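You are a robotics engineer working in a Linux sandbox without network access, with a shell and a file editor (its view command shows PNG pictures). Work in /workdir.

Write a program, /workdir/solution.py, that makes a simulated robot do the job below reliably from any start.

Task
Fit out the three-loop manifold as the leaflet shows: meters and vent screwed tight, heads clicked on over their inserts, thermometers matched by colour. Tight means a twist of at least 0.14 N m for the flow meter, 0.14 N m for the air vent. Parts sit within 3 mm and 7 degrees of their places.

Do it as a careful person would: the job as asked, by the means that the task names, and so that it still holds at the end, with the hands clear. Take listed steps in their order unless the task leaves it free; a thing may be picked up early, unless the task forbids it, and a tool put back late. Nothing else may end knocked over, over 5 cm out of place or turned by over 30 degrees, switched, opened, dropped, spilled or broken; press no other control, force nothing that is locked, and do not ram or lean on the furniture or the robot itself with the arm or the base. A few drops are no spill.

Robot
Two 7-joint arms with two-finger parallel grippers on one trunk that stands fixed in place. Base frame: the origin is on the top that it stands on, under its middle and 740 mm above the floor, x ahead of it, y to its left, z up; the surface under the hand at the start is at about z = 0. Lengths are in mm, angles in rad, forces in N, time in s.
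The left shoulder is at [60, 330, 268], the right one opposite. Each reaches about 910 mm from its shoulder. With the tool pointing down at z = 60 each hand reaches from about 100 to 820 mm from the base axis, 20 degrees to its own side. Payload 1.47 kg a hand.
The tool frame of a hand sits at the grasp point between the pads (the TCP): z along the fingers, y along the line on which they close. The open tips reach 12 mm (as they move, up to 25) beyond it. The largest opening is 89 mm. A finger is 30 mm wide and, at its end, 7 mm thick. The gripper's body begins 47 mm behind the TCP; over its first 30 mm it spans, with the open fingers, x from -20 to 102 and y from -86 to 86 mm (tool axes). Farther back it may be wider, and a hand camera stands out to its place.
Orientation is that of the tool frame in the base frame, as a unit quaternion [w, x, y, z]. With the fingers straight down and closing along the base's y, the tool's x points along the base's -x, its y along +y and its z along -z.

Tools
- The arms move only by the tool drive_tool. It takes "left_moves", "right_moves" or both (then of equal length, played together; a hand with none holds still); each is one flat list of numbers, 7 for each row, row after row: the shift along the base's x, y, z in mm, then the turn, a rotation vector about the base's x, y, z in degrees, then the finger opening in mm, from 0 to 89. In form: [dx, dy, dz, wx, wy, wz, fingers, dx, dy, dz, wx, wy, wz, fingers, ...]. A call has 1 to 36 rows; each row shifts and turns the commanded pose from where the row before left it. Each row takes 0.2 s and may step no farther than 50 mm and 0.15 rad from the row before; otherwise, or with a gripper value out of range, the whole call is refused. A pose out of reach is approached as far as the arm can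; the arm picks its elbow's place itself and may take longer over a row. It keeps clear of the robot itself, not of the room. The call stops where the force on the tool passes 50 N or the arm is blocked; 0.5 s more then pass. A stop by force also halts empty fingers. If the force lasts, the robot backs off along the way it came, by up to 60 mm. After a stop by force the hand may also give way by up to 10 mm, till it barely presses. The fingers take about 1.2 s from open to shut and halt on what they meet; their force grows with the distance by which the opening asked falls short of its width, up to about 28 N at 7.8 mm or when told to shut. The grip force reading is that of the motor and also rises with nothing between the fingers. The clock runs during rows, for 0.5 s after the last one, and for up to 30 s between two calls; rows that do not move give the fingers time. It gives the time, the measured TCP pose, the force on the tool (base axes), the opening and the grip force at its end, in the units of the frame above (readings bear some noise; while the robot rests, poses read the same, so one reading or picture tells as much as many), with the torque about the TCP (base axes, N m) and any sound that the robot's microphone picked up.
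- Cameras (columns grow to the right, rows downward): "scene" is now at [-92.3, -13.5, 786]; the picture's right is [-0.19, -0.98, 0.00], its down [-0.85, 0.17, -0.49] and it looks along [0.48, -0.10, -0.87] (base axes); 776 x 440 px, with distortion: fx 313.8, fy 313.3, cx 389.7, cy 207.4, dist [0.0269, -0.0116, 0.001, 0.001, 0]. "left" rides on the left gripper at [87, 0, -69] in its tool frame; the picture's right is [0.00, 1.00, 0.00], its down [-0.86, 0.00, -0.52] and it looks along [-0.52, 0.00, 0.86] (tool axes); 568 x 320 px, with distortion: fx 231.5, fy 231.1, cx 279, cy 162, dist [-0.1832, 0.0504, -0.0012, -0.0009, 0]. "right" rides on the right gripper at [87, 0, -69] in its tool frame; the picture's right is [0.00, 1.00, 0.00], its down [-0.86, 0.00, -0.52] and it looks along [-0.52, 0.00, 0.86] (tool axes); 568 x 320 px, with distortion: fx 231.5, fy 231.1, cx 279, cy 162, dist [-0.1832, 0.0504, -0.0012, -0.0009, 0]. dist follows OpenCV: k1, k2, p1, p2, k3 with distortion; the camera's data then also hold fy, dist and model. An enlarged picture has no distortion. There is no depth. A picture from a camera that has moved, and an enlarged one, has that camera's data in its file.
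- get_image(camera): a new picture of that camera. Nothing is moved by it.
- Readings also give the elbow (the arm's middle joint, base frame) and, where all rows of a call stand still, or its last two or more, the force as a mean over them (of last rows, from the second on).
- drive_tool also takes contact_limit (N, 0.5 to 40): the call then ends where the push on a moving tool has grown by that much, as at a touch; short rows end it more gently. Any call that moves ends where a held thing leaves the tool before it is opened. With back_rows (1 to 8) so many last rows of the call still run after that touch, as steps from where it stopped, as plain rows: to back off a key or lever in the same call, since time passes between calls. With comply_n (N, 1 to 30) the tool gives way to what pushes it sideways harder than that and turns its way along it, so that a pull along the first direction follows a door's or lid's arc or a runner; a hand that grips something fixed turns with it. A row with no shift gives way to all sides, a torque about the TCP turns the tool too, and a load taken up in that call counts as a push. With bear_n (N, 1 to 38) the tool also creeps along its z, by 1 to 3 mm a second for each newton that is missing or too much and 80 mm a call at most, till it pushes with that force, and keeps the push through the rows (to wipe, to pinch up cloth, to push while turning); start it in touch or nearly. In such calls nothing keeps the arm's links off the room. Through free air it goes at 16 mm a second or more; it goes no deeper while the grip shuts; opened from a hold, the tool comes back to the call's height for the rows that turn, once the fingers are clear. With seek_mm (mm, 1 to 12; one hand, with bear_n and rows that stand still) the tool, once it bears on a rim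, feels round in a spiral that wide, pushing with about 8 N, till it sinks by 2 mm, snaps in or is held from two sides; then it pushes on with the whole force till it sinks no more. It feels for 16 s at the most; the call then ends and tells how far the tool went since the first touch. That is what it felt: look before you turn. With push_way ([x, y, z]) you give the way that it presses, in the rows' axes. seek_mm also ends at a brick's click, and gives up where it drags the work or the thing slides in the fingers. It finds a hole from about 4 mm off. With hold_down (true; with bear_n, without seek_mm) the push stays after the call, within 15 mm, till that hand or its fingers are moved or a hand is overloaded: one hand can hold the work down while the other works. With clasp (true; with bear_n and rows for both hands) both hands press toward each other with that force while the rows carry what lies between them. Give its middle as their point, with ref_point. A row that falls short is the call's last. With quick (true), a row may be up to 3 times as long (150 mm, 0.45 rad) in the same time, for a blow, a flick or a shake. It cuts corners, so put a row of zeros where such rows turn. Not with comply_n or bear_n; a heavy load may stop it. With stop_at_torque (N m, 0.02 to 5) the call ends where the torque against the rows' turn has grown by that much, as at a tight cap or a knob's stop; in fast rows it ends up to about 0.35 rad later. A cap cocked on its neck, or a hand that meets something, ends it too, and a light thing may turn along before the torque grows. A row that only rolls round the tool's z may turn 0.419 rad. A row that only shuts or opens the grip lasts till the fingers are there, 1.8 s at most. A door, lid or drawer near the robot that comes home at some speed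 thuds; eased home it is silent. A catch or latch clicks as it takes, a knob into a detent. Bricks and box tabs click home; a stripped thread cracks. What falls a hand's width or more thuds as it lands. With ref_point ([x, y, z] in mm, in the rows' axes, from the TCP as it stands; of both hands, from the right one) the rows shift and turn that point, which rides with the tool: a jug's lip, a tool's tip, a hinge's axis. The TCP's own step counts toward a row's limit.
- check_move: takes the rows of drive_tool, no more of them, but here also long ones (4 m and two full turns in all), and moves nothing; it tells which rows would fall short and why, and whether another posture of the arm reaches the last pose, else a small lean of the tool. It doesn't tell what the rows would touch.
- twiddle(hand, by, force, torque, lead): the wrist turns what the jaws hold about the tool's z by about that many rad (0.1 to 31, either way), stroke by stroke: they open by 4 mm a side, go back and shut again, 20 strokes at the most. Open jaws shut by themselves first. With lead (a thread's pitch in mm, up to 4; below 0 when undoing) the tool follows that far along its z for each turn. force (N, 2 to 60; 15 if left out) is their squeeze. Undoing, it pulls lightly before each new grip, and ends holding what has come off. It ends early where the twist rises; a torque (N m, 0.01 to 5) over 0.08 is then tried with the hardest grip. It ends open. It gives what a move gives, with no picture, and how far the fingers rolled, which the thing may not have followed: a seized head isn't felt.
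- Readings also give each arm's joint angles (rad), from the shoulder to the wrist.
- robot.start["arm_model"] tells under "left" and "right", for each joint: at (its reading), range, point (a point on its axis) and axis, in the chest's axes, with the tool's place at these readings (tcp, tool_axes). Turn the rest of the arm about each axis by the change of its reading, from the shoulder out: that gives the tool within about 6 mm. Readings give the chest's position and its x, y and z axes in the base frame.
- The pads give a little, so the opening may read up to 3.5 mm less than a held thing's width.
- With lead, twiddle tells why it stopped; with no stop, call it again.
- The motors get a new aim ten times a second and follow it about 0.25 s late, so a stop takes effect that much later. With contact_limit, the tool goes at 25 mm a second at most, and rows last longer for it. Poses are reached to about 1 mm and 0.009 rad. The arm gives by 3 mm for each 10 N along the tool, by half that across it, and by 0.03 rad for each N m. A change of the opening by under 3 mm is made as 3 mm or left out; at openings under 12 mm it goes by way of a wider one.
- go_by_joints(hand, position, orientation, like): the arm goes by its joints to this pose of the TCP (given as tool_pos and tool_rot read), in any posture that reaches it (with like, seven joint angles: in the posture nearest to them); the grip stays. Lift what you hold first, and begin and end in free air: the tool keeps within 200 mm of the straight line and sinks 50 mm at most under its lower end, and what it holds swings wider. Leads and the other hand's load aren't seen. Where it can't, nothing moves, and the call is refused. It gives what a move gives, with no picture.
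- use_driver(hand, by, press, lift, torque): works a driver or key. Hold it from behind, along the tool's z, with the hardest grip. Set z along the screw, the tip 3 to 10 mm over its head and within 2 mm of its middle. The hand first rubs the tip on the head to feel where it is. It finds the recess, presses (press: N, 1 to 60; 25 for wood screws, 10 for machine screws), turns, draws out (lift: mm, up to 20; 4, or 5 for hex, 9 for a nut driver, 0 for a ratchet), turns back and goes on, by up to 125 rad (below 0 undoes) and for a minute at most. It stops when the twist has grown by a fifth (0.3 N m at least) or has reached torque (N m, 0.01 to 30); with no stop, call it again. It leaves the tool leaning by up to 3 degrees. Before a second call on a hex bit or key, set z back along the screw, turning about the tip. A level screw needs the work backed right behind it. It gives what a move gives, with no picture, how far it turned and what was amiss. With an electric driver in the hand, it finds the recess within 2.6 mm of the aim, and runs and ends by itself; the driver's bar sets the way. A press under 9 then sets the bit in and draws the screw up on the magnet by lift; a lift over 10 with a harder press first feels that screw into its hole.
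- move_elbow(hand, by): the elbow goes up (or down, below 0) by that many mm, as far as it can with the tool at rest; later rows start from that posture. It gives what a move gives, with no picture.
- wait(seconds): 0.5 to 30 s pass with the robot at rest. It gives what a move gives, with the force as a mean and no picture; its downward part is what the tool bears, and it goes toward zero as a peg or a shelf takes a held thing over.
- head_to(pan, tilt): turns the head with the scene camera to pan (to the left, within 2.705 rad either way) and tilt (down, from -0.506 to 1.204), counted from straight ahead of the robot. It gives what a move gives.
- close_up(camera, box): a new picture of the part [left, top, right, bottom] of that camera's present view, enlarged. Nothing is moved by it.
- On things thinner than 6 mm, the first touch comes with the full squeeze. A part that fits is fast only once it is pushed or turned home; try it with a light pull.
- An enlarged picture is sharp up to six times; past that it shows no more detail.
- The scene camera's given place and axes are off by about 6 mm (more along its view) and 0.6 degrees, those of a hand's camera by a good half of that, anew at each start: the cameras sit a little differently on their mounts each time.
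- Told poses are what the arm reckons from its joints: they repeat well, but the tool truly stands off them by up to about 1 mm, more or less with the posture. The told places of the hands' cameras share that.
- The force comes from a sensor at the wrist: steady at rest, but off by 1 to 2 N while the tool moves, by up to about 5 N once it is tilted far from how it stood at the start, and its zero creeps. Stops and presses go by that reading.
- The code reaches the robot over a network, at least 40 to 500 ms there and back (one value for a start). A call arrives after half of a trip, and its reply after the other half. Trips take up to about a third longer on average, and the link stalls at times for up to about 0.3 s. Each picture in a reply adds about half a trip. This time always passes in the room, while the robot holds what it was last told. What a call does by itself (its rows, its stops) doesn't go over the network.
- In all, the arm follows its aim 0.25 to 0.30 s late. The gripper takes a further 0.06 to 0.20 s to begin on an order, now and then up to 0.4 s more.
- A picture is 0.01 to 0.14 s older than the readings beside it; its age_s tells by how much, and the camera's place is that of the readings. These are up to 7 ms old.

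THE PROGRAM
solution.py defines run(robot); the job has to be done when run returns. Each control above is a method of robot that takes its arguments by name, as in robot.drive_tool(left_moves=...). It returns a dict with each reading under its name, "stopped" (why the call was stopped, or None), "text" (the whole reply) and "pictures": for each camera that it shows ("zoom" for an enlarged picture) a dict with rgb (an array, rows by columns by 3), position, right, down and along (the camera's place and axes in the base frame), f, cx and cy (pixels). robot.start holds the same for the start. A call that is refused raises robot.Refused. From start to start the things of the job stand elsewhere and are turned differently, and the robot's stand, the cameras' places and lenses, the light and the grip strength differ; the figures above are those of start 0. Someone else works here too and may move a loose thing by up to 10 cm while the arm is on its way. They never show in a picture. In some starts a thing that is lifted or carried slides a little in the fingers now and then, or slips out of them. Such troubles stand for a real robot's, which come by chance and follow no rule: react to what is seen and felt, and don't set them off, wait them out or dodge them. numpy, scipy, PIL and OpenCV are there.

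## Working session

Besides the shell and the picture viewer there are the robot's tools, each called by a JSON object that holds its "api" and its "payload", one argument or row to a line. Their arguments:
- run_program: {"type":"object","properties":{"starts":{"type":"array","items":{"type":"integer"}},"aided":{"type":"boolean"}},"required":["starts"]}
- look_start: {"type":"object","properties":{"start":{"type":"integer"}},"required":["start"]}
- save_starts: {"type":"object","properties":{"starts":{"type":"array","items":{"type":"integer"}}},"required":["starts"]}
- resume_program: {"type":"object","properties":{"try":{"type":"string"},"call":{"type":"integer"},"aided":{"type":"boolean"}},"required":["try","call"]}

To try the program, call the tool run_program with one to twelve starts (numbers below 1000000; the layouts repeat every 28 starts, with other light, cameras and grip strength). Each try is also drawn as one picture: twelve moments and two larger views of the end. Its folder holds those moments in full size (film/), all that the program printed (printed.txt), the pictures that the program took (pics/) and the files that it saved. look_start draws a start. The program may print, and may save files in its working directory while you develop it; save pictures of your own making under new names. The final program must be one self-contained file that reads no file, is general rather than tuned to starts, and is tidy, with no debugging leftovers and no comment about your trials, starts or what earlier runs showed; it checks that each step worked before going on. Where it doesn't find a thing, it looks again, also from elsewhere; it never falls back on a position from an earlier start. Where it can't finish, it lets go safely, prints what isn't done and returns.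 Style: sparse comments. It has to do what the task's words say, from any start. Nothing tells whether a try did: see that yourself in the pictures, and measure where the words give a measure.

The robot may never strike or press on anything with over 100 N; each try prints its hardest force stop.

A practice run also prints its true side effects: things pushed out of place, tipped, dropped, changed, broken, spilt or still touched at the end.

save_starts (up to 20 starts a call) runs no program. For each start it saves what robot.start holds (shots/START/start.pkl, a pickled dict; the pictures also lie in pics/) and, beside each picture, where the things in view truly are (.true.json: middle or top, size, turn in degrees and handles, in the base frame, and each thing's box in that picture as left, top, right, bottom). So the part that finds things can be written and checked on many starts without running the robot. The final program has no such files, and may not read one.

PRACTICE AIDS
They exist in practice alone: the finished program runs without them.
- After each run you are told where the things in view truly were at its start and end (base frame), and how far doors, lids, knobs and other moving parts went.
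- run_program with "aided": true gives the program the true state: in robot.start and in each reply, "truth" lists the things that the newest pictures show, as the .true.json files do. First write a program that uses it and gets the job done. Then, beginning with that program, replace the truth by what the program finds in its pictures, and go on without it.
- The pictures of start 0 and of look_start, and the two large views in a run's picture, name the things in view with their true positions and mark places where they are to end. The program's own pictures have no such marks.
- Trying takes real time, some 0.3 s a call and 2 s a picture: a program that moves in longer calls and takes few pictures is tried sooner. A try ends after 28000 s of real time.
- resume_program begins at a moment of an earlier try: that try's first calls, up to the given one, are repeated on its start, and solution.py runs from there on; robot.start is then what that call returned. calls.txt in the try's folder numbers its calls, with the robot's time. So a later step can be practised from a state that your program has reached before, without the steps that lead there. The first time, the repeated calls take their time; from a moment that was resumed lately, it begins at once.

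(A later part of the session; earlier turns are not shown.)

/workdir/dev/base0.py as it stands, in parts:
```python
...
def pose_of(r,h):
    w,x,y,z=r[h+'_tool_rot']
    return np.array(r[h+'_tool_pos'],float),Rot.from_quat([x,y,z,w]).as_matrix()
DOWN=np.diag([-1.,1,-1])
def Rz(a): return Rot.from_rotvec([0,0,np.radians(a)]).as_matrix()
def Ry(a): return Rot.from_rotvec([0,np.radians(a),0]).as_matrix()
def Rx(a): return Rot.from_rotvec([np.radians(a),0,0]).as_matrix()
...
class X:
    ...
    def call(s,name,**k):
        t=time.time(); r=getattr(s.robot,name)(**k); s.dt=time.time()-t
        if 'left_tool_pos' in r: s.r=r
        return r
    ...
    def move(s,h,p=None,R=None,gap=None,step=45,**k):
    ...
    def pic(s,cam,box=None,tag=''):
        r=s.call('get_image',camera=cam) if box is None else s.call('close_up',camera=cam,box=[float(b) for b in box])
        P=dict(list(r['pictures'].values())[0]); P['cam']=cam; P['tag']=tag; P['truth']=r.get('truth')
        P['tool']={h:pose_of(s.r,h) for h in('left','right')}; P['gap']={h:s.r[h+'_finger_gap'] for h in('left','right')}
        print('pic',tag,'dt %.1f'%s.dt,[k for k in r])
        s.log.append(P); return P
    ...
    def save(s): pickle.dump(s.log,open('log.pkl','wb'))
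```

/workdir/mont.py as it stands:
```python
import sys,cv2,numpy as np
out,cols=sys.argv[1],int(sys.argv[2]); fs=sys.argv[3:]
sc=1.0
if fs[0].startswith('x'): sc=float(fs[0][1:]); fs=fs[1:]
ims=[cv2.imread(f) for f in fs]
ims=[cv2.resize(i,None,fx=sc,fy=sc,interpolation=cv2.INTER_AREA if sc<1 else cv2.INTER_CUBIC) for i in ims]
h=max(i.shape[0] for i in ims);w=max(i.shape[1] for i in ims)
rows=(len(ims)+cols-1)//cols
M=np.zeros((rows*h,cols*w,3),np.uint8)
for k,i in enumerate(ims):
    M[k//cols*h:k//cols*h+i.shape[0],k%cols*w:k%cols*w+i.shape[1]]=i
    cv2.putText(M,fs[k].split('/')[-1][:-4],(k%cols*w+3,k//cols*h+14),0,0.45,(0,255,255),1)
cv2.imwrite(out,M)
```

```bash
cd /workdir/runs/; ls 006_start1/pics/*.png | tr '\n' ' '; cd 006_start1/pics; python3 ../../../mont.py /tmp/m.png 3 $(ls *_zoom.png | sed -n '1p;2p;5p;8,17p') $(ls *left.png | sed -n '5p;7p'); cd ../..;  python3 ../mont.py /tmp/m1.png 3 006_start[398]/pics/*zoom.png
```

```text
006_start1/pics/000_left.png 006_start1/pics/000_right.png 006_start1/pics/000_scene.png 006_start1/pics/003_zoom.png 006_start1/pics/005_zoom.png 006_start1/pics/008_zoom.png 006_start1/pics/010_zoom.png 006_start1/pics/012_zoom.png 006_start1/pics/014_zoom.png 006_start1/pics/017_zoom.png 006_start1/pics/019_zoom.png 006_start1/pics/021_zoom.png 006_start1/pics/024_zoom.png 006_start1/pics/026_zoom.png 006_start1/pics/030_zoom.png 006_start1/pics/032_zoom.png 006_start1/pics/037_zoom.png 006_start1/pics/039_zoom.png 006_start1/pics/041_zoom.png 006_start1/pics/044_zoom.png 006_start1/pics/047_left.png 006_start1/pics/051_left.png 006_start1/pics/055_left.png 006_start1/pics/058_left.png 006_start1/pics/062_left.png 006_start1/pics/065_left.png 
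```

View /tmp/m.png

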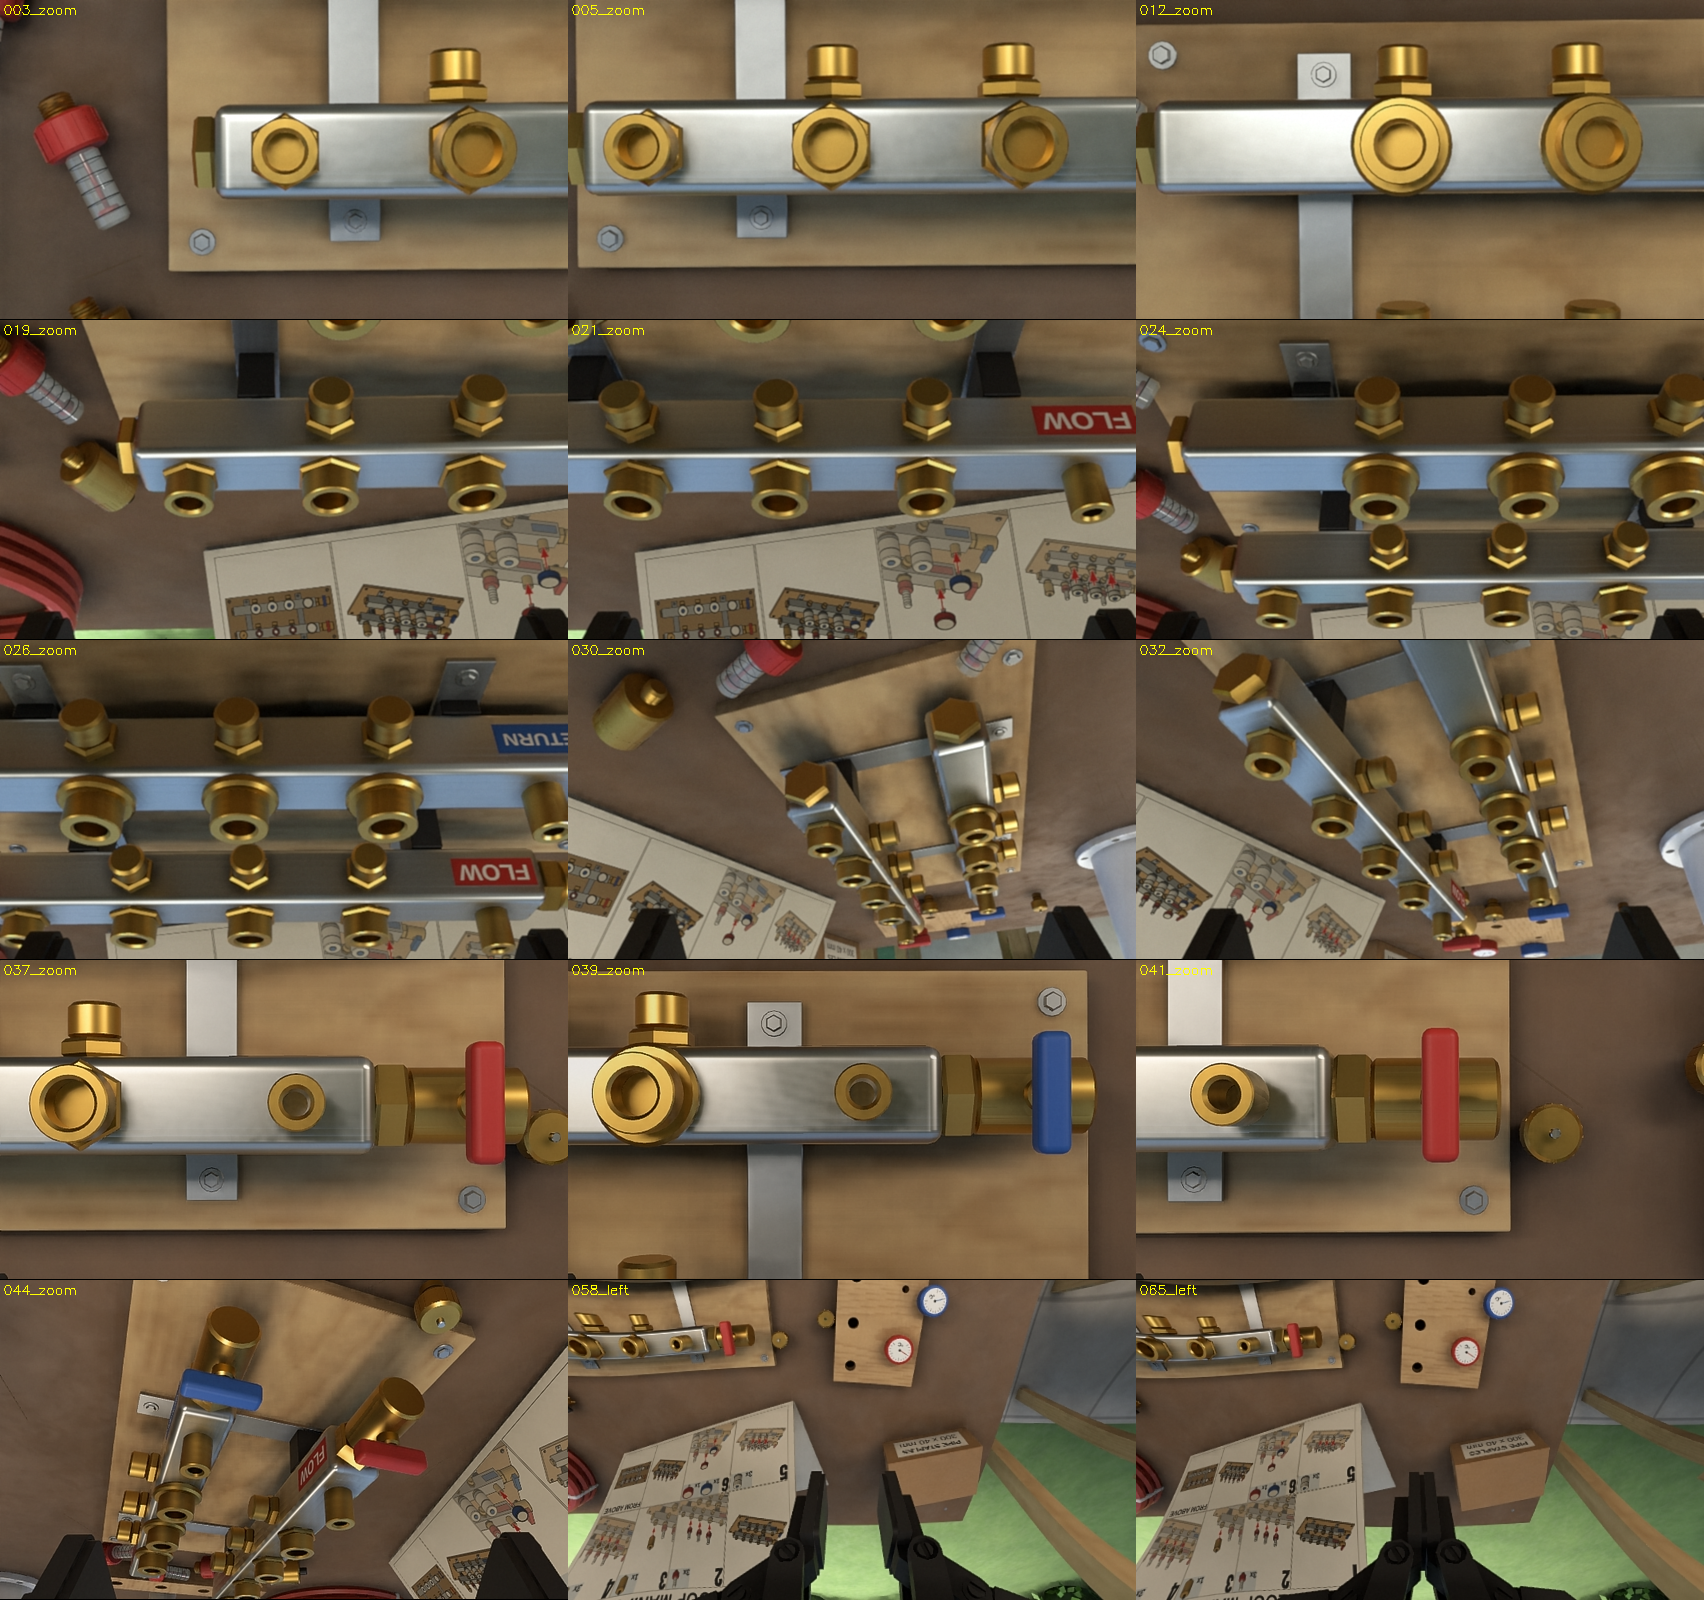

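View /tmp/m1.png

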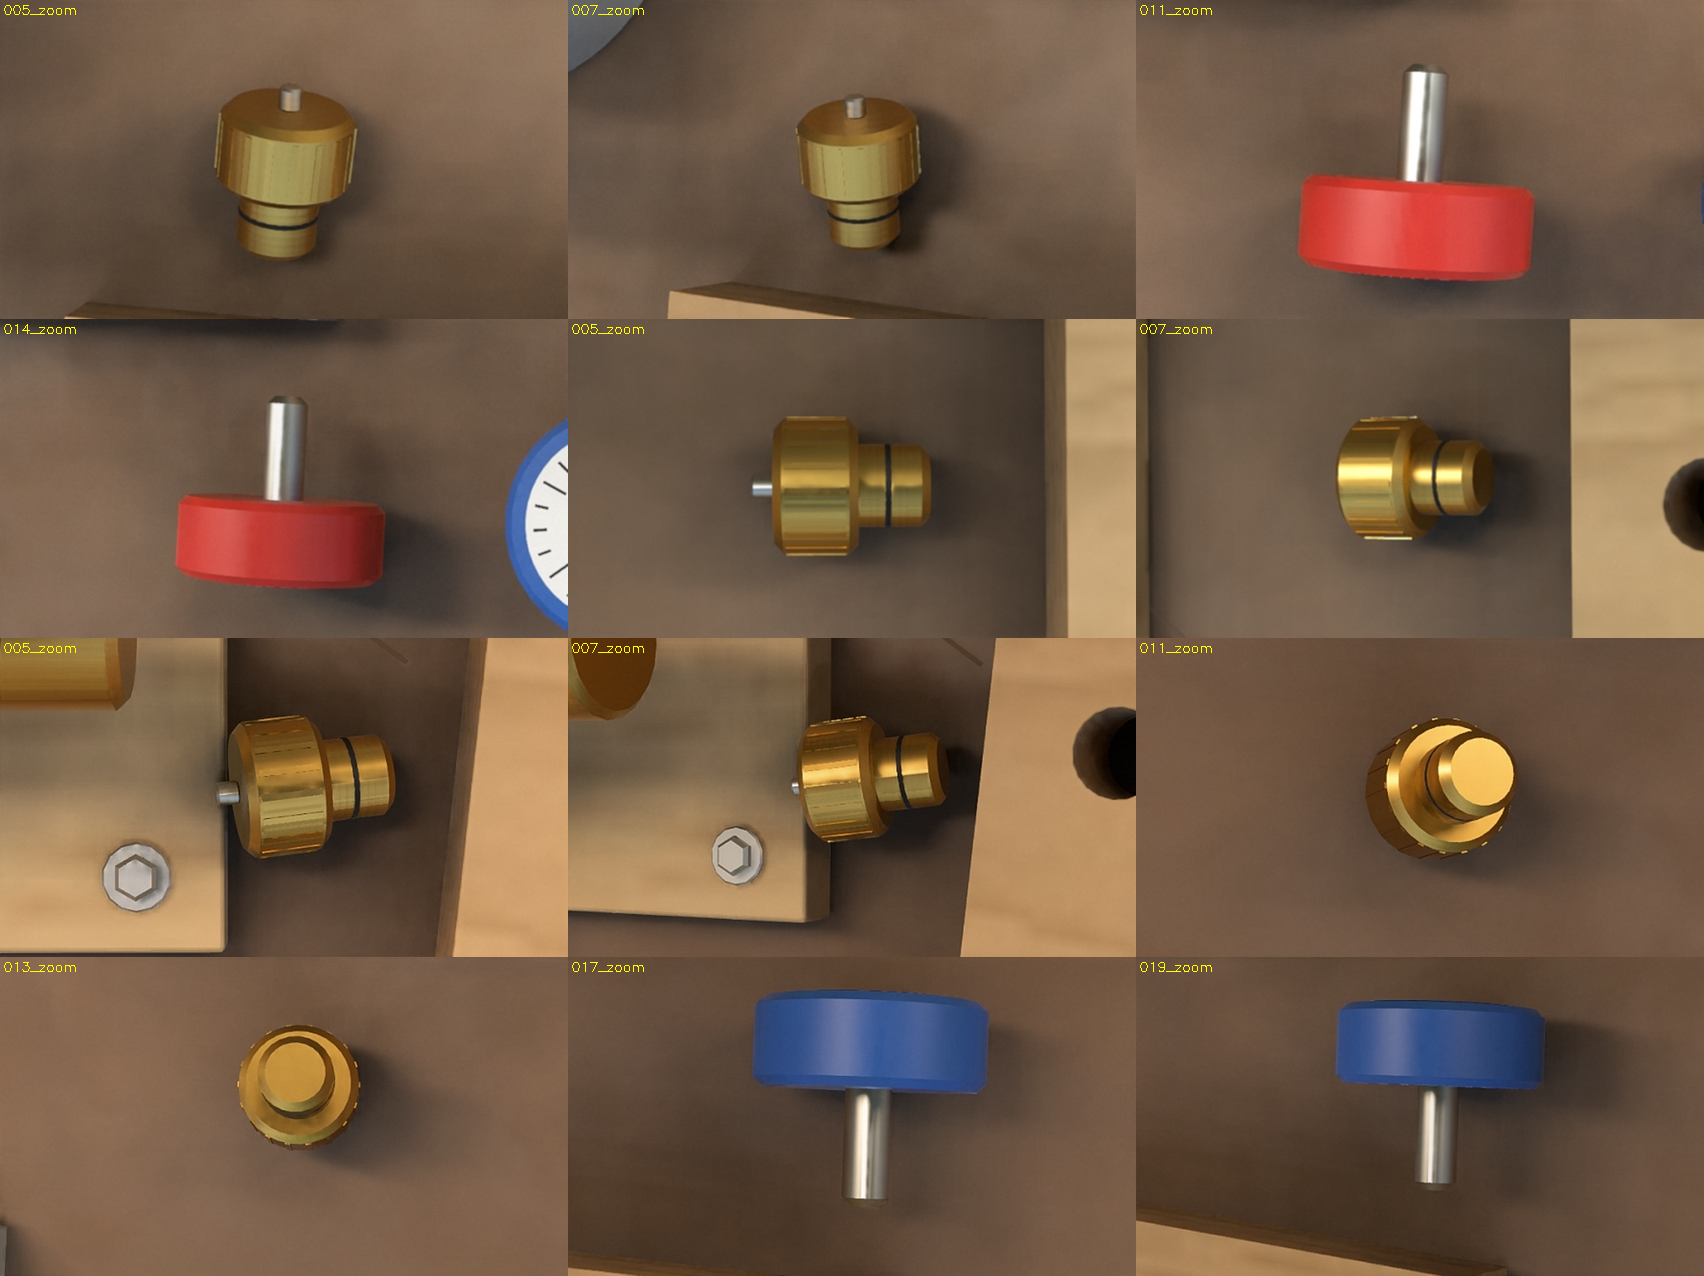

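```bash
cd /workdir; cat > dev/tri.py <<'E'
import pickle,numpy as np
np.set_printoptions(precision=1,suppress=True)
L=pickle.load(open('runs/006_start1/log.pkl','rb'))
names=['003','005','008','010','012','014','017','019','021','024','026','030','032','037','039','041','044']
P=dict(zip(names,L))
def ray(n,u,v):
    p=P[n]; d=p['right']*(u-p['cx'])/p['f']+p['down']*(v-p['cy'])/p['f']+p['along']; return p['position'],d/np.linalg.norm(d)
def tri(*obs):
    A=np.zeros((3,3));b=np.zeros(3)
    for o in obs:
        c,d=ray(*o);M=np.eye(3)-np.outer(d,d);A+=M;b+=M@c
    X=np.linalg.solve(A,b); return X,[round(float(np.linalg.norm(np.cross(X-ray(*o)[0],ray(*o)[1]))),1) for o in obs]
def onz(n,u,v,z):
    c,d=ray(n,u,v); return c+d*(z-c[2])/d[2]
if __name__=='__main__':
    print(P['003']['rgb'].shape,P['003']['f'])
    print('A',tri(('003',284,151),('005',67,147),('019',190,182)))
    print('M3',tri(('003',477,151),('005',262,146),('019',330,182),('021',68,184)))
    print('M2',tri(('005',461,145),('019',476,178),('021',211,183)))
    print('M1',tri(('037',70,144),('021',358,181)))
    print('TR',tri(('037',296,142),('021',524,193),('041',86,133)))
    print('V3',tri(('012',266,145),('024',244,188),('026',88,189)))
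    print('V2',tri(('012',466,143),('024',392,186),('026',239,188)))
    print('V1',tri(('039',65,133),('026',388,186)))
    print('TB',tri(('039',295,131),('026',551,189)))
    print('corner screw far right',tri(('003',202,242),('005',42,239),('024',112,207),('030',175,87)))
    print('corner screw near right',tri(('012',26,55),('024',16,23),('030',445,17)))
    print('corner screw far left',tri(('037',472,239),('041',338,240),('044',443,72)))
    print('corner screw near left',onz('039',483,41,12))
    print('board',onz('003',169,270,12),onz('037',505,268,12),onz('039',519,10,12))
    print('red handle',tri(('037',485,143),('041',304,135),('044',390,180)),'blue',onz('039',483,132,85))
    for z in (70,75,80): print('bar',z,onz('003',216,105,z),onz('003',216,198,z),onz('037',372,100,z),onz('037',372,192,z))
    for z in (50,55,60): print('bar',z,onz('012',20,102,z),onz('012',20,194,z),onz('039',371,86,z),onz('039',371,182,z))
    print('outlet tip far',tri(('003',455,48),('005',264,44),('019',331,72)),'near',tri(('012',266,44),('024',241,72)))
E
python3 dev/tri.py
```

```text
(319, 568, 3) 710.2
A (array([343. , -19.3,  95.3]), [0.8, 1.0, 0.4])
M3 (array([343.2,  42.8,  95.6]), [1.7, 0.7, 0.6, 1.6])
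M2 (array([342.5, 106.9,  95.3]), [0.7, 0.3, 0.7])
M1 (array([340.5, 171.8,  95.8]), [0.0, 0.0])
TR (array([339.7, 243.2, 101.7]), [0.3, 0.7, 1.0])
V3 (array([250.6,  43. ,  79.1]), [1.1, 0.5, 1.0])
V2 (array([250.4, 107.1,  78.1]), [0.4, 0.5, 0.8])
V1 (array([247.9, 171.9,  79.1]), [0.1, 0.1])
TB (array([247.8, 242.7,  80.1]), [0.9, 0.9])
corner screw far right (array([379.4, -54.8,  16.2]), [1.7, 2.6, 2.8, 3.6])
corner screw near right (array([210.3, -56.2,  17. ]), [4.0, 2.1, 4.6])
corner screw far left (array([378.9, 320.2,  16.4]), [0.6, 0.9, 0.8])
corner screw near left [208.7 320.9  12. ]
board [393.8 -69.8  12. ] [392.4 335.4  12. ] [196.1 335.5  12. ]
red handle (array([339.5, 304.6,  92.1]), [0.8, 1.0, 0.6]) blue [247.9 300.5  85. ]
bar 70 [326.4 -43.9  70. ] [359.1 -43.9  70. ] [324.4 270.4  70. ] [356.8 270.4  70. ]
bar 75 [326.7 -43.5  75. ] [358.9 -43.4  75. ] [324.8 269.8  75. ] [356.6 269.8  75. ]
bar 80 [327.1 -43.   80. ] [358.6 -43.   80. ] [325.2 269.1  80. ] [356.3 269.2  80. ]
bar 50 [235.2 -43.8  50. ] [267.7 -43.7  50. ] [230.5 270.8  50. ] [264.4 270.8  50. ]
bar 55 [235.6 -41.9  55. ] [267.5 -41.9  55. ] [231.  270.2  55. ] [264.2 270.2  55. ]
bar 60 [236. -40.  60.] [267.2 -40.   60. ] [231.5 269.6  60. ] [264.  269.6  60. ]
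outlet tip far (array([305.6,  42.2,  65. ]), [0.7, 0.9, 0.4]) near (array([213.8,  42.7,  44.9]), [0.4, 0.4])
```

```bash
cd /workdir; python3 - <<'E'
import cv2,numpy as np,pickle
d='runs/006_start1/pics/'
def c(n,u,v): 
    im=cv2.imread(d+n+'_zoom.png'); im=cv2.copyMakeBorder(im,60,60,60,60,0); return cv2.resize(im[v:v+120,u:u+120],None,fx=3.3,fy=3.3,interpolation=cv2.INTER_CUBIC)
a=[c('037',70,144),c('037',296,142),c('039',65,133),c('003',284,151)]
b=[c('021',358,170),c('021',524,180),c('026',239,175),c('019',190,170)]
cv2.imwrite('/tmp/m.png',np.vstack([np.hstack(a),np.hstack(b)]))
from scipy.spatial.transform import Rotation as Rot
np.set_printoptions(precision=3,suppress=True,linewidth=200)
for s in range(0,28,3):
    r=pickle.load(open(f'shots/{s}/start.pkl','rb'))
    o=[]
    for h in('left','right'):
        w,x,y,z=r[h+'_tool_rot'];R=Rot.from_quat([x,y,z,w]).as_matrix();P=r['pictures'][h]
        o+=[(R.T@(P['position']-r[h+'_tool_pos'])).round(1),R.T@P['along'],P['f'],P['cx'],P['cy'],P['dist'][:2]]
    print(s,*o); P=r['pictures']['scene']; print('   ',P['position'],P['f'],P['cx'],P['cy'],P['dist'],P['rgb'].shape,r['pictures']['left']['rgb'].shape, r['arm_model']['left']['range'][3])
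E
```

```text
0 [ 86.1  -0.1 -69.8] [-0.517  0.001  0.856] 231.5 279.0 162.0 [-0.183  0.05 ] [ 86.7   0.5 -69.2] [-0.517  0.002  0.856] 231.5 279.0 162.0 [-0.183  0.05 ]
    [-92.3 -13.5 786. ] 313.8 389.7 207.4 [ 0.027 -0.012  0.001  0.001  0.   ] (440, 776, 3) (320, 568, 3) [-0.05236, 3.15905]
3 [ 86.7  -0.5 -70.4] [-0.515 -0.     0.857] 231.5 279.0 162.0 [-0.183  0.05 ] [ 86.2   0.8 -69.1] [-0.515 -0.001  0.857] 231.5 279.0 162.0 [-0.183  0.05 ]
    [-102.2  -15.9  778.2] 285.4 389.7 207.4 [ 0.027 -0.012  0.001  0.001  0.   ] (440, 776, 3) (320, 568, 3) [-0.05236, 3.15905]
6 [ 86.5  -0.4 -70.1] [-0.518  0.002  0.855] 231.5 279.0 162.0 [-0.183  0.05 ] [ 86.4   0.7 -69. ] [-0.518  0.002  0.856] 231.5 279.0 162.0 [-0.183  0.05 ]
    [-100.3  -24.4  781.8] 284.5 389.7 207.4 [ 0.027 -0.012  0.001  0.001  0.   ] (440, 776, 3) (320, 568, 3) [-0.05236, 3.15905]
9 [ 87.2  -0.  -70.4] [-0.517 -0.002  0.856] 231.5 279.0 162.0 [-0.183  0.05 ] [ 86.2  -0.5 -69.2] [-0.517 -0.002  0.856] 231.5 279.0 162.0 [-0.183  0.05 ]
    [-98.9 -25.8 783.4] 387.4 389.7 207.4 [ 0.027 -0.012  0.001  0.001  0.   ] (440, 776, 3) (320, 568, 3) [-0.05236, 3.15905]
12 [ 86.4   0.4 -70.4] [-0.518  0.001  0.855] 231.5 279.0 162.0 [-0.183  0.05 ] [ 87.3  -0.1 -69. ] [-0.519  0.001  0.855] 231.5 279.0 162.0 [-0.183  0.05 ]
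    [-101.9   23.8  778.6] 316.7 389.7 207.4 [ 0.027 -0.012  0.001  0.001  0.   ] (440, 776, 3) (320, 568, 3) [-0.05236, 3.15905]
15 [ 87.2  -0.2 -70.3] [-0.517 -0.001  0.856] 231.5 279.0 162.0 [-0.183  0.05 ] [ 86.2  -0.4 -69.3] [-0.517 -0.001  0.856] 231.5 279.0 162.0 [-0.183  0.05 ]
    [-99.1  18.7 781.1] 316.6 389.7 207.4 [ 0.027 -0.012  0.001  0.001  0.   ] (440, 776, 3) (320, 568, 3) [-0.05236, 3.15905]
18 [ 87.1  -0.  -70.2] [-0.516  0.     0.856] 231.5 279.0 162.0 [-0.183  0.05 ] [ 86.   -0.3 -69.2] [-0.516  0.001  0.856] 231.5 279.0 162.0 [-0.183  0.05 ]
    [-95.4 -21.5 785. ] 372.8 389.7 207.4 [ 0.027 -0.012  0.001  0.001  0.   ] (440, 776, 3) (320, 568, 3) [-0.05236, 3.15905]
21 [ 87.2  -0.2 -70.1] [-0.516  0.     0.857] 231.5 279.0 162.0 [-0.183  0.05 ] [ 86.5  -0.5 -69.1] [-0.517 -0.001  0.856] 231.5 279.0 162.0 [-0.183  0.05 ]
    [-101.2  -16.   778.8] 353.1 389.7 207.4 [ 0.027 -0.012  0.001  0.001  0.   ] (440, 776, 3) (320, 568, 3) [-0.05236, 3.15905]
24 [ 86.9  -0.3 -70. ] [-0.517 -0.001  0.856] 231.5 279.0 162.0 [-0.183  0.05 ] [ 85.9   0.1 -68.8] [-0.518 -0.001  0.856] 231.5 279.0 162.0 [-0.183  0.05 ]
    [-96.1  15.  782.8] 308.7 389.7 207.4 [ 0.027 -0.012  0.001  0.001  0.   ] (440, 776, 3) (320, 568, 3) [-0.05236, 3.15905]
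27 [ 86.5   0.1 -70.3] [-0.518  0.     0.855] 231.5 279.0 162.0 [-0.183  0.05 ] [ 87.6   0.  -69.3] [-0.519 -0.001  0.855] 231.5 279.0 162.0 [-0.183  0.05 ]
    [-95.6 -16.8 783.6] 319.4 389.7 207.4 [ 0.027 -0.012  0.001  0.001  0.   ] (440, 776, 3) (320, 568, 3) [-0.05236, 3.15905]
```

View /tmp/m.png

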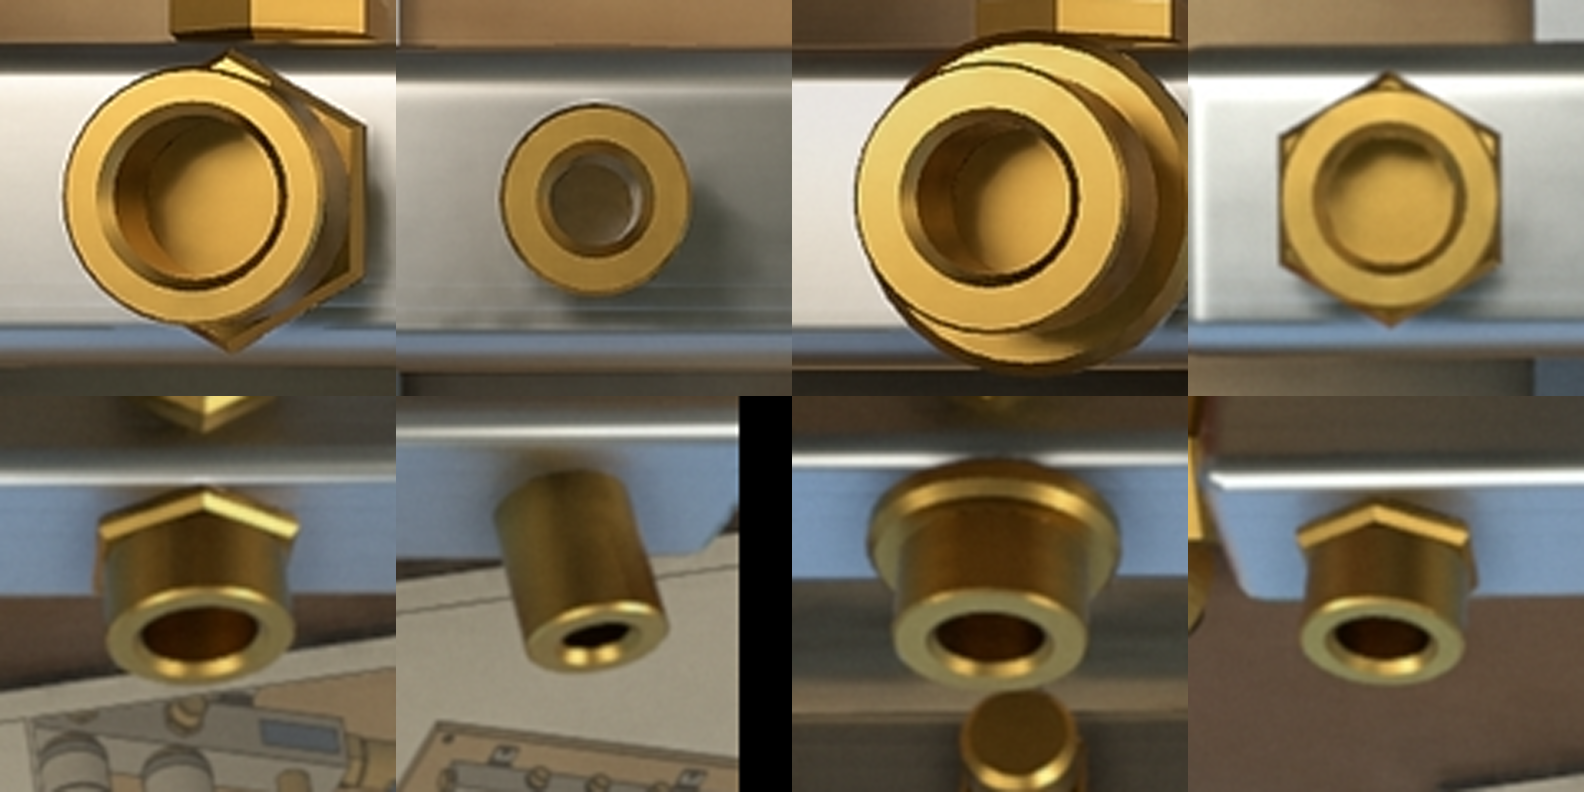

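```bash
cd /workdir; python3 - <<'E'
import pickle,numpy as np
np.set_printoptions(precision=2,suppress=True,linewidth=200)
L=pickle.load(open('runs/006_start1/log.pkl','rb'))+pickle.load(open('runs/005_start1/log.pkl','rb'))
for P in L[::2]:
    p,R=P['tool'][P['cam']]
    print(P['cam'],p,R.T@(P['position']-p),(R.T@P['along'])*1000,(R.T@P['right'])*1000)
E
```

```text
right [382.7 -20.5 216.2] [ 86.24   0.41 -69.78] [-518.55   -1.47  855.05] [  -1.18 1000.      1.  ]
right [383.6 109.8 216.1] [ 86.65   0.54 -68.81] [-517.77   -1.95  855.59] [  -1.52 1000.07    1.41]
right [293.7  49.7 196.5] [ 86.69   0.4  -69.54] [-517.64   -2.8   855.6 ] [  -1.37 1000.      2.45]
right [292.9 169.8 195.2] [ 86.47   0.27 -69.49] [-517.28   -0.79  855.84] [  -1.42 1000.01    0.06]
right [237.9 139.1 199.6] [ 86.31   0.6  -69.07] [-516.37   -1.33  856.36] [  -0.62 1000.      1.08]
right [147.  127.2 179.3] [ 86.58   0.3  -69.13] [-518.28   -1.93  855.18] [  -0.43 1000.01    1.98]
right [243.8 -56.7 208.7] [ 86.42   0.07 -68.72] [-517.26   -1.92  855.81] [   0.3  1000.02    2.33]
left [293.2 240.6 196.3] [ 86.59  -0.4  -70.08] [-517.35   -1.3   855.8 ] [  -0.75 1000.      1.07]
left [250.7 382.5 191.2] [ 85.57  -0.19 -69.84] [-517.76   -0.77  855.5 ] [  0.27 999.99   1.03]
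left [399.9 450.4 299.4] [ 86.63  -0.38 -70.08] [-519.03   -2.1   854.8 ] [  -0.91 1000.01    2.01]
left [400.2 449.5 299.3] [ 86.24  -0.47 -70.39] [-516.39   -1.3   856.39] [   0.54 1000.04    1.91]
left [400.1 449.5 299.7] [ 86.72  -0.55 -69.68] [-519.15   -1.23  854.7 ] [   0.49 1000.01    1.69]
right [338.2 169.2 326.4] [ 86.42   0.7  -69.2 ] [-517.56   -2.6   855.65] [  -1.68 1000.      2.02]
right [338.6 170.  205.7] [ 86.62   0.44 -68.96] [-517.57   -0.85  855.66] [  -2.12 1000.01   -0.29]
right [214.9  60.2 195.8] [ 86.57   0.64 -69.27] [-517.27   -3.49  855.9 ] [ -0.05 999.99   4.  ]
right [215.  186.8 196.4] [ 86.45   0.17 -69.32] [-517.21   -0.37  855.85] [  -0.09 1000.01    0.37]
right [ 315.9 -154.5  139.5] [ 86.32   0.55 -69.82] [-518.08   -1.96  855.41] [  -3.24 1000.05    0.35]
right [ 424.8 -296.5  153. ] [ 86.47   0.7  -69.29] [-517.65   -2.3   855.6 ] [  -1.1  1000.      2.02]
right [ 338.7 -297.6  181.6] [ 86.62   0.6  -69.08] [-518.74   -1.5   855.  ] [  -0.51 1000.      1.4 ]
right [ 291.5 -110.8  166.8] [ 86.45   0.21 -69.19] [-516.47   -2.53  856.36] [  -1.   1000.      2.41]
left [386.2 350.5 140.9] [ 86.66  -0.74 -69.99] [-517.06   -2.62  855.99] [  -2.98 1000.03    1.27]
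left [401.2 518.  147.5] [ 87.     0.08 -70.26] [-517.27   -2.53  855.82] [  -2.82 1000.      1.25]
left [198.  558.4 149.2] [ 86.12  -0.32 -70.25] [-516.95   -1.8   856.  ] [  -0.08 1000.02    2.07]
```

```bash
cd /workdir; python3 - <<'E'
import pickle,numpy as np
from scipy.spatial.transform import Rotation as Rot
np.set_printoptions(precision=2,suppress=True,linewidth=200)
for s in (0,1):
  r=pickle.load(open(f'shots/{s}/start.pkl','rb'))
  for h in('left','right'):
    m=r['arm_model'][h]; P=np.array(m['point']);A=np.array(m['axis']);q=np.array(m['at'])
    tcp=np.array(m['tcp']);T=np.array(m['tool_axes'])
    for i in range(7):
        R=Rot.from_rotvec(-q[i]*A[i]/np.linalg.norm(A[i])).as_matrix()
        P[i+1:]=(P[i+1:]-P[i])@R.T+P[i];A[i+1:]=A[i+1:]@R.T;tcp=R@(tcp-P[i])+P[i];T=T@R.T
    print(s,h);print(np.hstack([P,A]));print(tcp,T.ravel())
E
```

```text
0 left
[[ 60.   330.     0.     0.     0.    -1.  ]
 [ 60.   330.     0.     0.     1.     0.  ]
 [ 60.03 330.02 293.02  -0.     0.    -1.  ]
 [112.51 329.95 293.02   0.     1.    -0.  ]
 [ 34.95 330.02 635.49   0.    -0.    -1.  ]
 [ 34.95 330.02 635.49  -0.     1.    -0.  ]
 [-41.1  330.03 732.54   0.    -0.    -1.  ]]
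[-41.14 330.08 882.34] [-1. -0. -0.  0. -1.  0. -0.  0.  1.]
0 right
[[  60.   -330.      0.      0.      0.      1.  ]
 [  60.   -330.      0.      0.      1.      0.  ]
 [  60.06 -330.01  293.02    0.     -0.      1.  ]
 [ 112.52 -330.05  293.01    0.      1.      0.  ]
 [  34.99 -329.97  635.53   -0.     -0.      1.  ]
 [  34.99 -329.97  635.53    0.      1.      0.  ]
 [ -40.95 -329.96  732.51   -0.     -0.      1.  ]]
[ -40.95 -329.93  882.31] [-1.  0. -0. -0. -1. -0. -0. -0.  1.]
1 left
[[ 60.   330.     0.     0.     0.    -1.  ]
 [ 60.   330.     0.    -0.     1.     0.  ]
 [ 60.07 330.01 293.    -0.    -0.    -1.  ]
 [112.48 329.99 293.07  -0.     1.    -0.  ]
 [ 35.02 330.03 635.68  -0.    -0.    -1.  ]
 [ 35.02 330.03 635.68  -0.     1.    -0.  ]
 [-40.95 330.02 732.69  -0.    -0.    -1.  ]]
[-40.96 330.1  882.49] [-1. -0.  0.  0. -1.  0.  0.  0.  1.]
1 right
[[  60.   -330.      0.      0.      0.      1.  ]
 [  60.   -330.      0.      0.      1.      0.  ]
 [  59.94 -330.    293.05   -0.      0.      1.  ]
 [ 112.45 -330.02  293.02    0.      1.     -0.  ]
 [  34.88 -330.04  635.57   -0.      0.      1.  ]
 [  34.88 -330.04  635.57    0.      1.     -0.  ]
 [ -41.11 -330.03  732.62   -0.      0.      1.  ]]
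[ -41.09 -330.06  882.42] [-1. -0. -0.  0. -1.  0. -0.  0.  1.]
```

```bash
cd /workdir; cat > dev/kin0.py <<'E'
SHOULDER={'left':np.array([60.,330,268]),'right':np.array([60.,-330,268])}
SIGN={'left':np.array([-1,1,-1,1,-1,1,-1.]),'right':np.ones(7)}
Q_LO=np.array([-3.054,-2.024,-3.054,-0.052,-3.054,-1.658,-3.054]); Q_HI=np.array([3.054,2.059,3.054,3.159,3.054,3.106,3.054])
def _rot(axis,a):
    c,s,o,z=np.cos(a),np.sin(a),np.ones_like(a),np.zeros_like(a)
    m=[c,-s,z,s,c,z,z,z,o] if axis==2 else [c,z,s,z,o,z,-s,z,c]
    return np.stack(m,-1).reshape(a.shape+(3,3))
LINKS=np.array([[0,0,0],[0,0,293],[52.5,0,0],[-77.5,0,342.5],[0,0,0],[-76,0,97],[0,0,149.8]])
def fk(h,q):
    q=np.asarray(q,float)*SIGN[h]
    p=np.broadcast_to(SHOULDER[h],q.shape[:-1]+(3,)); R=np.eye(3); P=[];Rs=[]
    for i in range(7):
        R=R@_rot(2-i%2,q[...,i]); P.append(p); Rs.append(R); p=p+R@LINKS[i]
    return p,R*[-1,-1,1],P,Rs
def ik(h,p,R,n=72):
    q7=np.linspace(-3.0,3.0,n)
    R6=(R*[-1,-1,1])@_rot(2,-q7)
    W=p-R[:,2]*149.8-R6@LINKS[5]-SHOULDER[h]
    d=np.linalg.norm(W,axis=1); a,b=np.hypot(52.5,293),np.hypot(77.5,342.5)
    c=(d*d-a*a-b*b)/(2*a*b); ok=np.abs(c)<1
    q4=np.arccos(np.clip(c,-1,1))+np.arctan2(52.5,293)+np.arctan2(77.5,342.5)
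    R4=_rot(1,q4); w=(np.array([52.5,0,293])+R4@LINKS[3])/d[:,None]; f=R4[:,:,2]
    ca=(w*f).sum(1); fp=f-ca[:,None]*w; sa=np.linalg.norm(fp,axis=1); fp/=sa[:,None]
    u=W/d[:,None]; y=R6[:,:,1]; yu=(y*u).sum(1); e1=y-yu[:,None]*u; ye=np.linalg.norm(e1,axis=1); e1/=ye[:,None]; e2=np.cross(u,e1)
    k=-ca*yu/(sa*ye); ok&=np.abs(k)<1; k=np.clip(k,-1,1); out=[]
    for sg in(1,-1):
        g=k[:,None]*e1+sg*np.sqrt(1-k*k)[:,None]*e2
        R3=np.stack([u,g,np.cross(u,g)],-1)@np.stack([w,fp,np.cross(w,fp)],-2)
        M=(R3@R4).transpose(0,2,1)@R6
        q5=np.arctan2(-M[:,0,1],M[:,1,1]); q6=np.arctan2(-M[:,2,0],M[:,2,2])
        for fl in(1,-1):
            q2=fl*np.arccos(np.clip(R3[:,2,2],-1,1)); q1=np.arctan2(fl*R3[:,1,2],fl*R3[:,0,2]); q3=np.arctan2(fl*R3[:,2,1],-fl*R3[:,2,0])
            out.append((np.stack([q1,q2,q3,q4,q5,q6,q7],1)*SIGN[h])[ok])
    q=np.vstack(out)
    return q[((q>Q_LO)&(q<Q_HI)).all(1)]
def best_ik(h,p,R,q0=None):
    q=ik(h,np.array(p,float),R,144)
    if not len(q): return None
    c=q[:,2]**2+q[:,4]**2*.5+(np.abs(q[:,6])>2.9)*1.0
    if q0 is not None: c=c+0.1*((q-q0)**2).sum(1)
    return q[np.argmin(c)]
def goj(x,h,p,R,q=None):
    q0=np.array(x.r[h+'_joint angles'])
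    if q is None: q=best_ik(h,p,R,q0)
    qq=Rot.from_matrix(R).as_quat(); t0=x.r['t']
    try: x.call('go_by_joints',hand=h,position=[float(v) for v in p],orientation=[float(v) for v in qq[[3,0,1,2]]],like=[float(v) for v in q])
    except x.robot.Refused as e: print('refused',e); return False
    q1=np.array(x.r[h+'_joint angles']); p1,R1=pose_of(x.r,h)
    print('goj dq max %.2f norm %.2f T %.1f dt %.1f'%(np.abs(q-q0).max(),np.linalg.norm(q-q0),x.r['t']-t0,x.dt),'q',q.round(2),'qerr',(q1-q).round(3),'perr',(p1-p).round(1),'fk',(fk(h,q1)[0]-p1).round(1),x.r['stopped'],[l for l in x.r['text'].split('\n') if not l.startswith(('left','right','chest','head p','t:'))])
    return True
E
cat dev/base0.py dev/kin0.py > solution.py; cat >> solution.py <<'E'
def run(robot):
    np.set_printoptions(suppress=True,linewidth=200)
    x=X(robot)
    goj(x,'right',[68,-730,330],Rz(90)@DOWN)
    h='left'
    x.call('head_to',pan=0.0,tilt=0.8)
    def zoom(pt,z,tag):
        P=x.pic('scene'); x.log.pop(); v=np.array(pt)-P['position']; u=P['cx']+P['f']*(v@P['right'])/(v@P['along']); w=P['cy']+P['f']*(v@P['down'])/(v@P['along'])
        x.pic('scene',[u-388/z,w-220/z,u+388/z,w+220/z],tag)
    R=Ry(45)@Rx(-90)@DOWN
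    p=np.array([330,-50,400.])
    goj(x,h,p,R); zoom(p+[0,70,0],2.6,'g'); zoom(p+[0,200,0],1.4,'g')
    R=Ry(-45)@Rx(-90)@DOWN
    goj(x,h,p,R)
    for g in (89,40,20):
        x.move(h,gap=g); x.call('wait',seconds=1); zoom(p+[0,40,0],3.5,'g')
    zoom(p+[0,200,0],1.4,'g')
    for p,R in (([300,300,330],Rz(180)@DOWN),([300,300,330],Rz(90)@DOWN),([300,300,330],Rz(20)@DOWN),([300,300,330],Rz(-20)@DOWN),([300,320,330],Rz(-20)@DOWN),([300,500,130],Rz(180)@DOWN),([300,500,330],Rz(180)@Ry(60)@DOWN),([300,500,330],Rz(180)@Ry(-60)@DOWN),([100,100,100],Rz(120)@DOWN),([230,330,130],Rz(180)@DOWN),([160,330,60],Ry(40)@Rz(180)@DOWN),([160,330,60],Ry(40)@Rz(90)@DOWN),([350,430,200],Rz(180)@DOWN)):
        goj(x,h,p,R)
    for d in ([0,0,0],[0,0,0],[0,0,1],[0,0,1],[0,0,-1],[0,0,-1],[.5,0,0],[.5,0,0],[.5,0,0],[-.5,0,0],[-.5,0,0],[0,0,-40],[0,0,0],[0,0,40]):
        r=x.call('drive_tool',left_moves=[float(v) for v in d]+[0,0,0,20]); print(d,r['left_tool_pos'],r['left_tool_rot'],r['left_joint angles'],r['t'])
    r=x.call('check_move',left_moves=[-200,0,0,0,0,0,20,-100,0,0,0,0,0,20]); print(r, x.dt)
    r=x.call('check_move',left_moves=[0,0,-50,0,0,0,20]); print(r, x.dt)
    x.save()
E
sed -i "s/print('pic',tag,'dt %.1f'%s.dt,\[k for k in r\])/pass/" solution.py dev/base0.py
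```

```text
(no output)
```

{"api": "run_program", "payload": {
  "starts": [0]
}}

```text
start 0: the program ran to its end; ended at 58 s after 51 calls; force stops 0; side effects: none; picture: runs/007_start0/film.png
truly, at the start (base frame, mm): valve insert middle [181.0, 126.0, 15.0], turned 15.0 degrees; valve insert middle [241.0, 62.0, 15.0], turned -57.0 degrees; valve insert middle [320.0, 108.0, 15.0], turned 39.0 degrees; blue thermometer middle [122.0, 124.0, 18.0], turned -131.0 degrees; red thermometer middle [370.0, 260.0, 22.0], turned -77.0 degrees; actuator head middle [407.0, -716.0, 20.0], turned -52.0 degrees; flow meter middle [131.0, -534.0, 14.0], turned 174.0 degrees; actuator head middle [245.0, -581.0, 20.0], turned -147.0 degrees; flow meter middle [250.0, -444.0, 14.0], turned 73.0 degrees; actuator head middle [371.0, -602.0, 20.0], turned 159.0 degrees; air vent middle [401.0, -533.0, 16.0], turned -87.0 degrees; manifold leaflet middle [593.0, -79.0, 133.0], turned -91.0 degrees; valve holder middle [347.0, 224.0, 12.0], turned -77.0 degrees; meter holder middle [298.0, -493.0, 12.0], turned -88.0 degrees
truly, at the end (base frame, mm): valve insert middle [181.0, 126.0, 15.0], turned 15.0 degrees; valve insert middle [241.0, 62.0, 15.0], turned -57.0 degrees; valve insert middle [320.0, 108.0, 15.0], turned 39.0 degrees; blue thermometer middle [122.0, 124.0, 18.0], turned -131.0 degrees; red thermometer middle [370.0, 260.0, 22.0], turned -77.0 degrees; actuator head middle [407.0, -716.0, 20.0], turned -52.0 degrees; flow meter middle [131.0, -534.0, 14.0], turned 174.0 degrees; actuator head middle [245.0, -581.0, 20.0], turned -147.0 degrees; flow meter middle [250.0, -444.0, 14.0], turned 73.0 degrees; actuator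 head middle [371.0, -602.0, 20.0], turned 159.0 degrees; flow meter middle [326.0, -492.0, 45.0], turned -88.0 degrees; air vent middle [401.0, -533.0, 16.0], turned -87.0 degrees; valve holder middle [347.0, 224.0, 12.0], turned -77.0 degrees; staple carton middle [570.0, 300.0, 35.0], turned -78.0 degrees
2 -0.003 -0.007] perr [0.3 0.2 0.2] fk [0.5 0.  0.4] None []
refused it found no way there; nothing moved
refused it found no way there; nothing moved
goj dq max 0.66 norm 0.99 T 1.8 dt 1.2 q [-0.3  -0.54 -0.03  2.62 -0.02  1.06 -0.31] qerr [ 0.012  0.003 -0.011 -0.004 -0.006  0.001  0.01 ] perr [0.5 0.4 0.1] fk [0.1 0.  0.3] None []
[0, 0, 0] [350.2, 430.0, 200.0] [0.0, 1.0, 0.002, -0.001] [-0.283, -0.541, -0.044, 2.62, -0.026, 1.063, -0.304] 47.2
[0, 0, 0] [350.2, 430.0, 200.0] [0.0, 1.0, 0.003, -0.001] [-0.283, -0.541, -0.044, 2.62, -0.026, 1.063, -0.304] 48.0
[0, 0, 1] [350.1, 430.2, 201.1] [0.0, 1.0, 0.003, -0.001] [-0.283, -0.541, -0.044, 2.618, -0.026, 1.066, -0.304] 48.8
[0, 0, 1] [350.3, 429.9, 202.3] [0.0, 1.0, 0.003, -0.001] [-0.283, -0.543, -0.044, 2.615, -0.026, 1.07, -0.304] 49.6
[0, 0, -1] [350.1, 430.2, 200.9] [0.0, 1.0, 0.003, -0.001] [-0.283, -0.541, -0.044, 2.618, -0.026, 1.066, -0.304] 50.4
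[0, 0, -1] [350.1, 430.1, 199.9] [0.0, 1.0, 0.003, -0.001] [-0.283, -0.539, -0.044, 2.62, -0.028, 1.063, -0.304] 51.2
[0.5, 0, 0] [350.2, 430.1, 200.0] [0.0, 1.0, 0.003, -0.001] [-0.283, -0.539, -0.044, 2.62, -0.028, 1.063, -0.304] 52.0
[0.5, 0, 0] [351.3, 430.1, 200.1] [0.0, 1.0, 0.003, -0.001] [-0.283, -0.536, -0.044, 2.616, -0.026, 1.063, -0.304] 52.8
[0.5, 0, 0] [351.2, 430.1, 200.1] [0.0, 1.0, 0.003, -0.001] [-0.283, -0.536, -0.044, 2.616, -0.026, 1.063, -0.304] 53.5
[-0.5, 0, 0] [351.2, 430.1, 200.1] [0.0, 1.0, 0.003, -0.001] [-0.283, -0.536, -0.044, 2.616, -0.026, 1.063, -0.304] 54.3
[-0.5, 0, 0] [351.2, 430.1, 200.1] [0.0, 1.0, 0.003, -0.001] [-0.283, -0.536, -0.044, 2.616, -0.026, 1.063, -0.304] 55.1
[0, 0, -40] [350.0, 429.9, 159.9] [0.0, 1.0, 0.003, -0.003] [-0.281, -0.476, -0.049, 2.697, -0.03, 0.927, -0.304] 55.9
[0, 0, 0] [350.2, 430.1, 160.3] [0.0, 1.0, 0.003, -0.001] [-0.283, -0.48, -0.049, 2.698, -0.03, 0.925, -0.304] 56.7
[0, 0, 40] [350.3, 429.6, 200.6] [-0.001, 1.0, 0.003, 0.001] [-0.279, -0.543, -0.047, 2.621, -0.028, 1.063, -0.3] 57.5
{'stopped': None, 'text': "left hand would fall short: row 2 (row 2: the arm would meet the robot's body; short by 80.0 mm and 0.0 rad; no clear posture reaches the last pose from here)", 'left hand would fall short': "row 2 (row 2: the arm would meet the robot's body; short by 80.0 mm and 0.0 rad; no clear posture reaches the last pose from here)", 'pictures': {}} 0.2245628833770752
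{'stopped': None, 'text': 'every row is in reach', 'every row is in reach': '', 'pictures': {}} 0.09671831130981445
```

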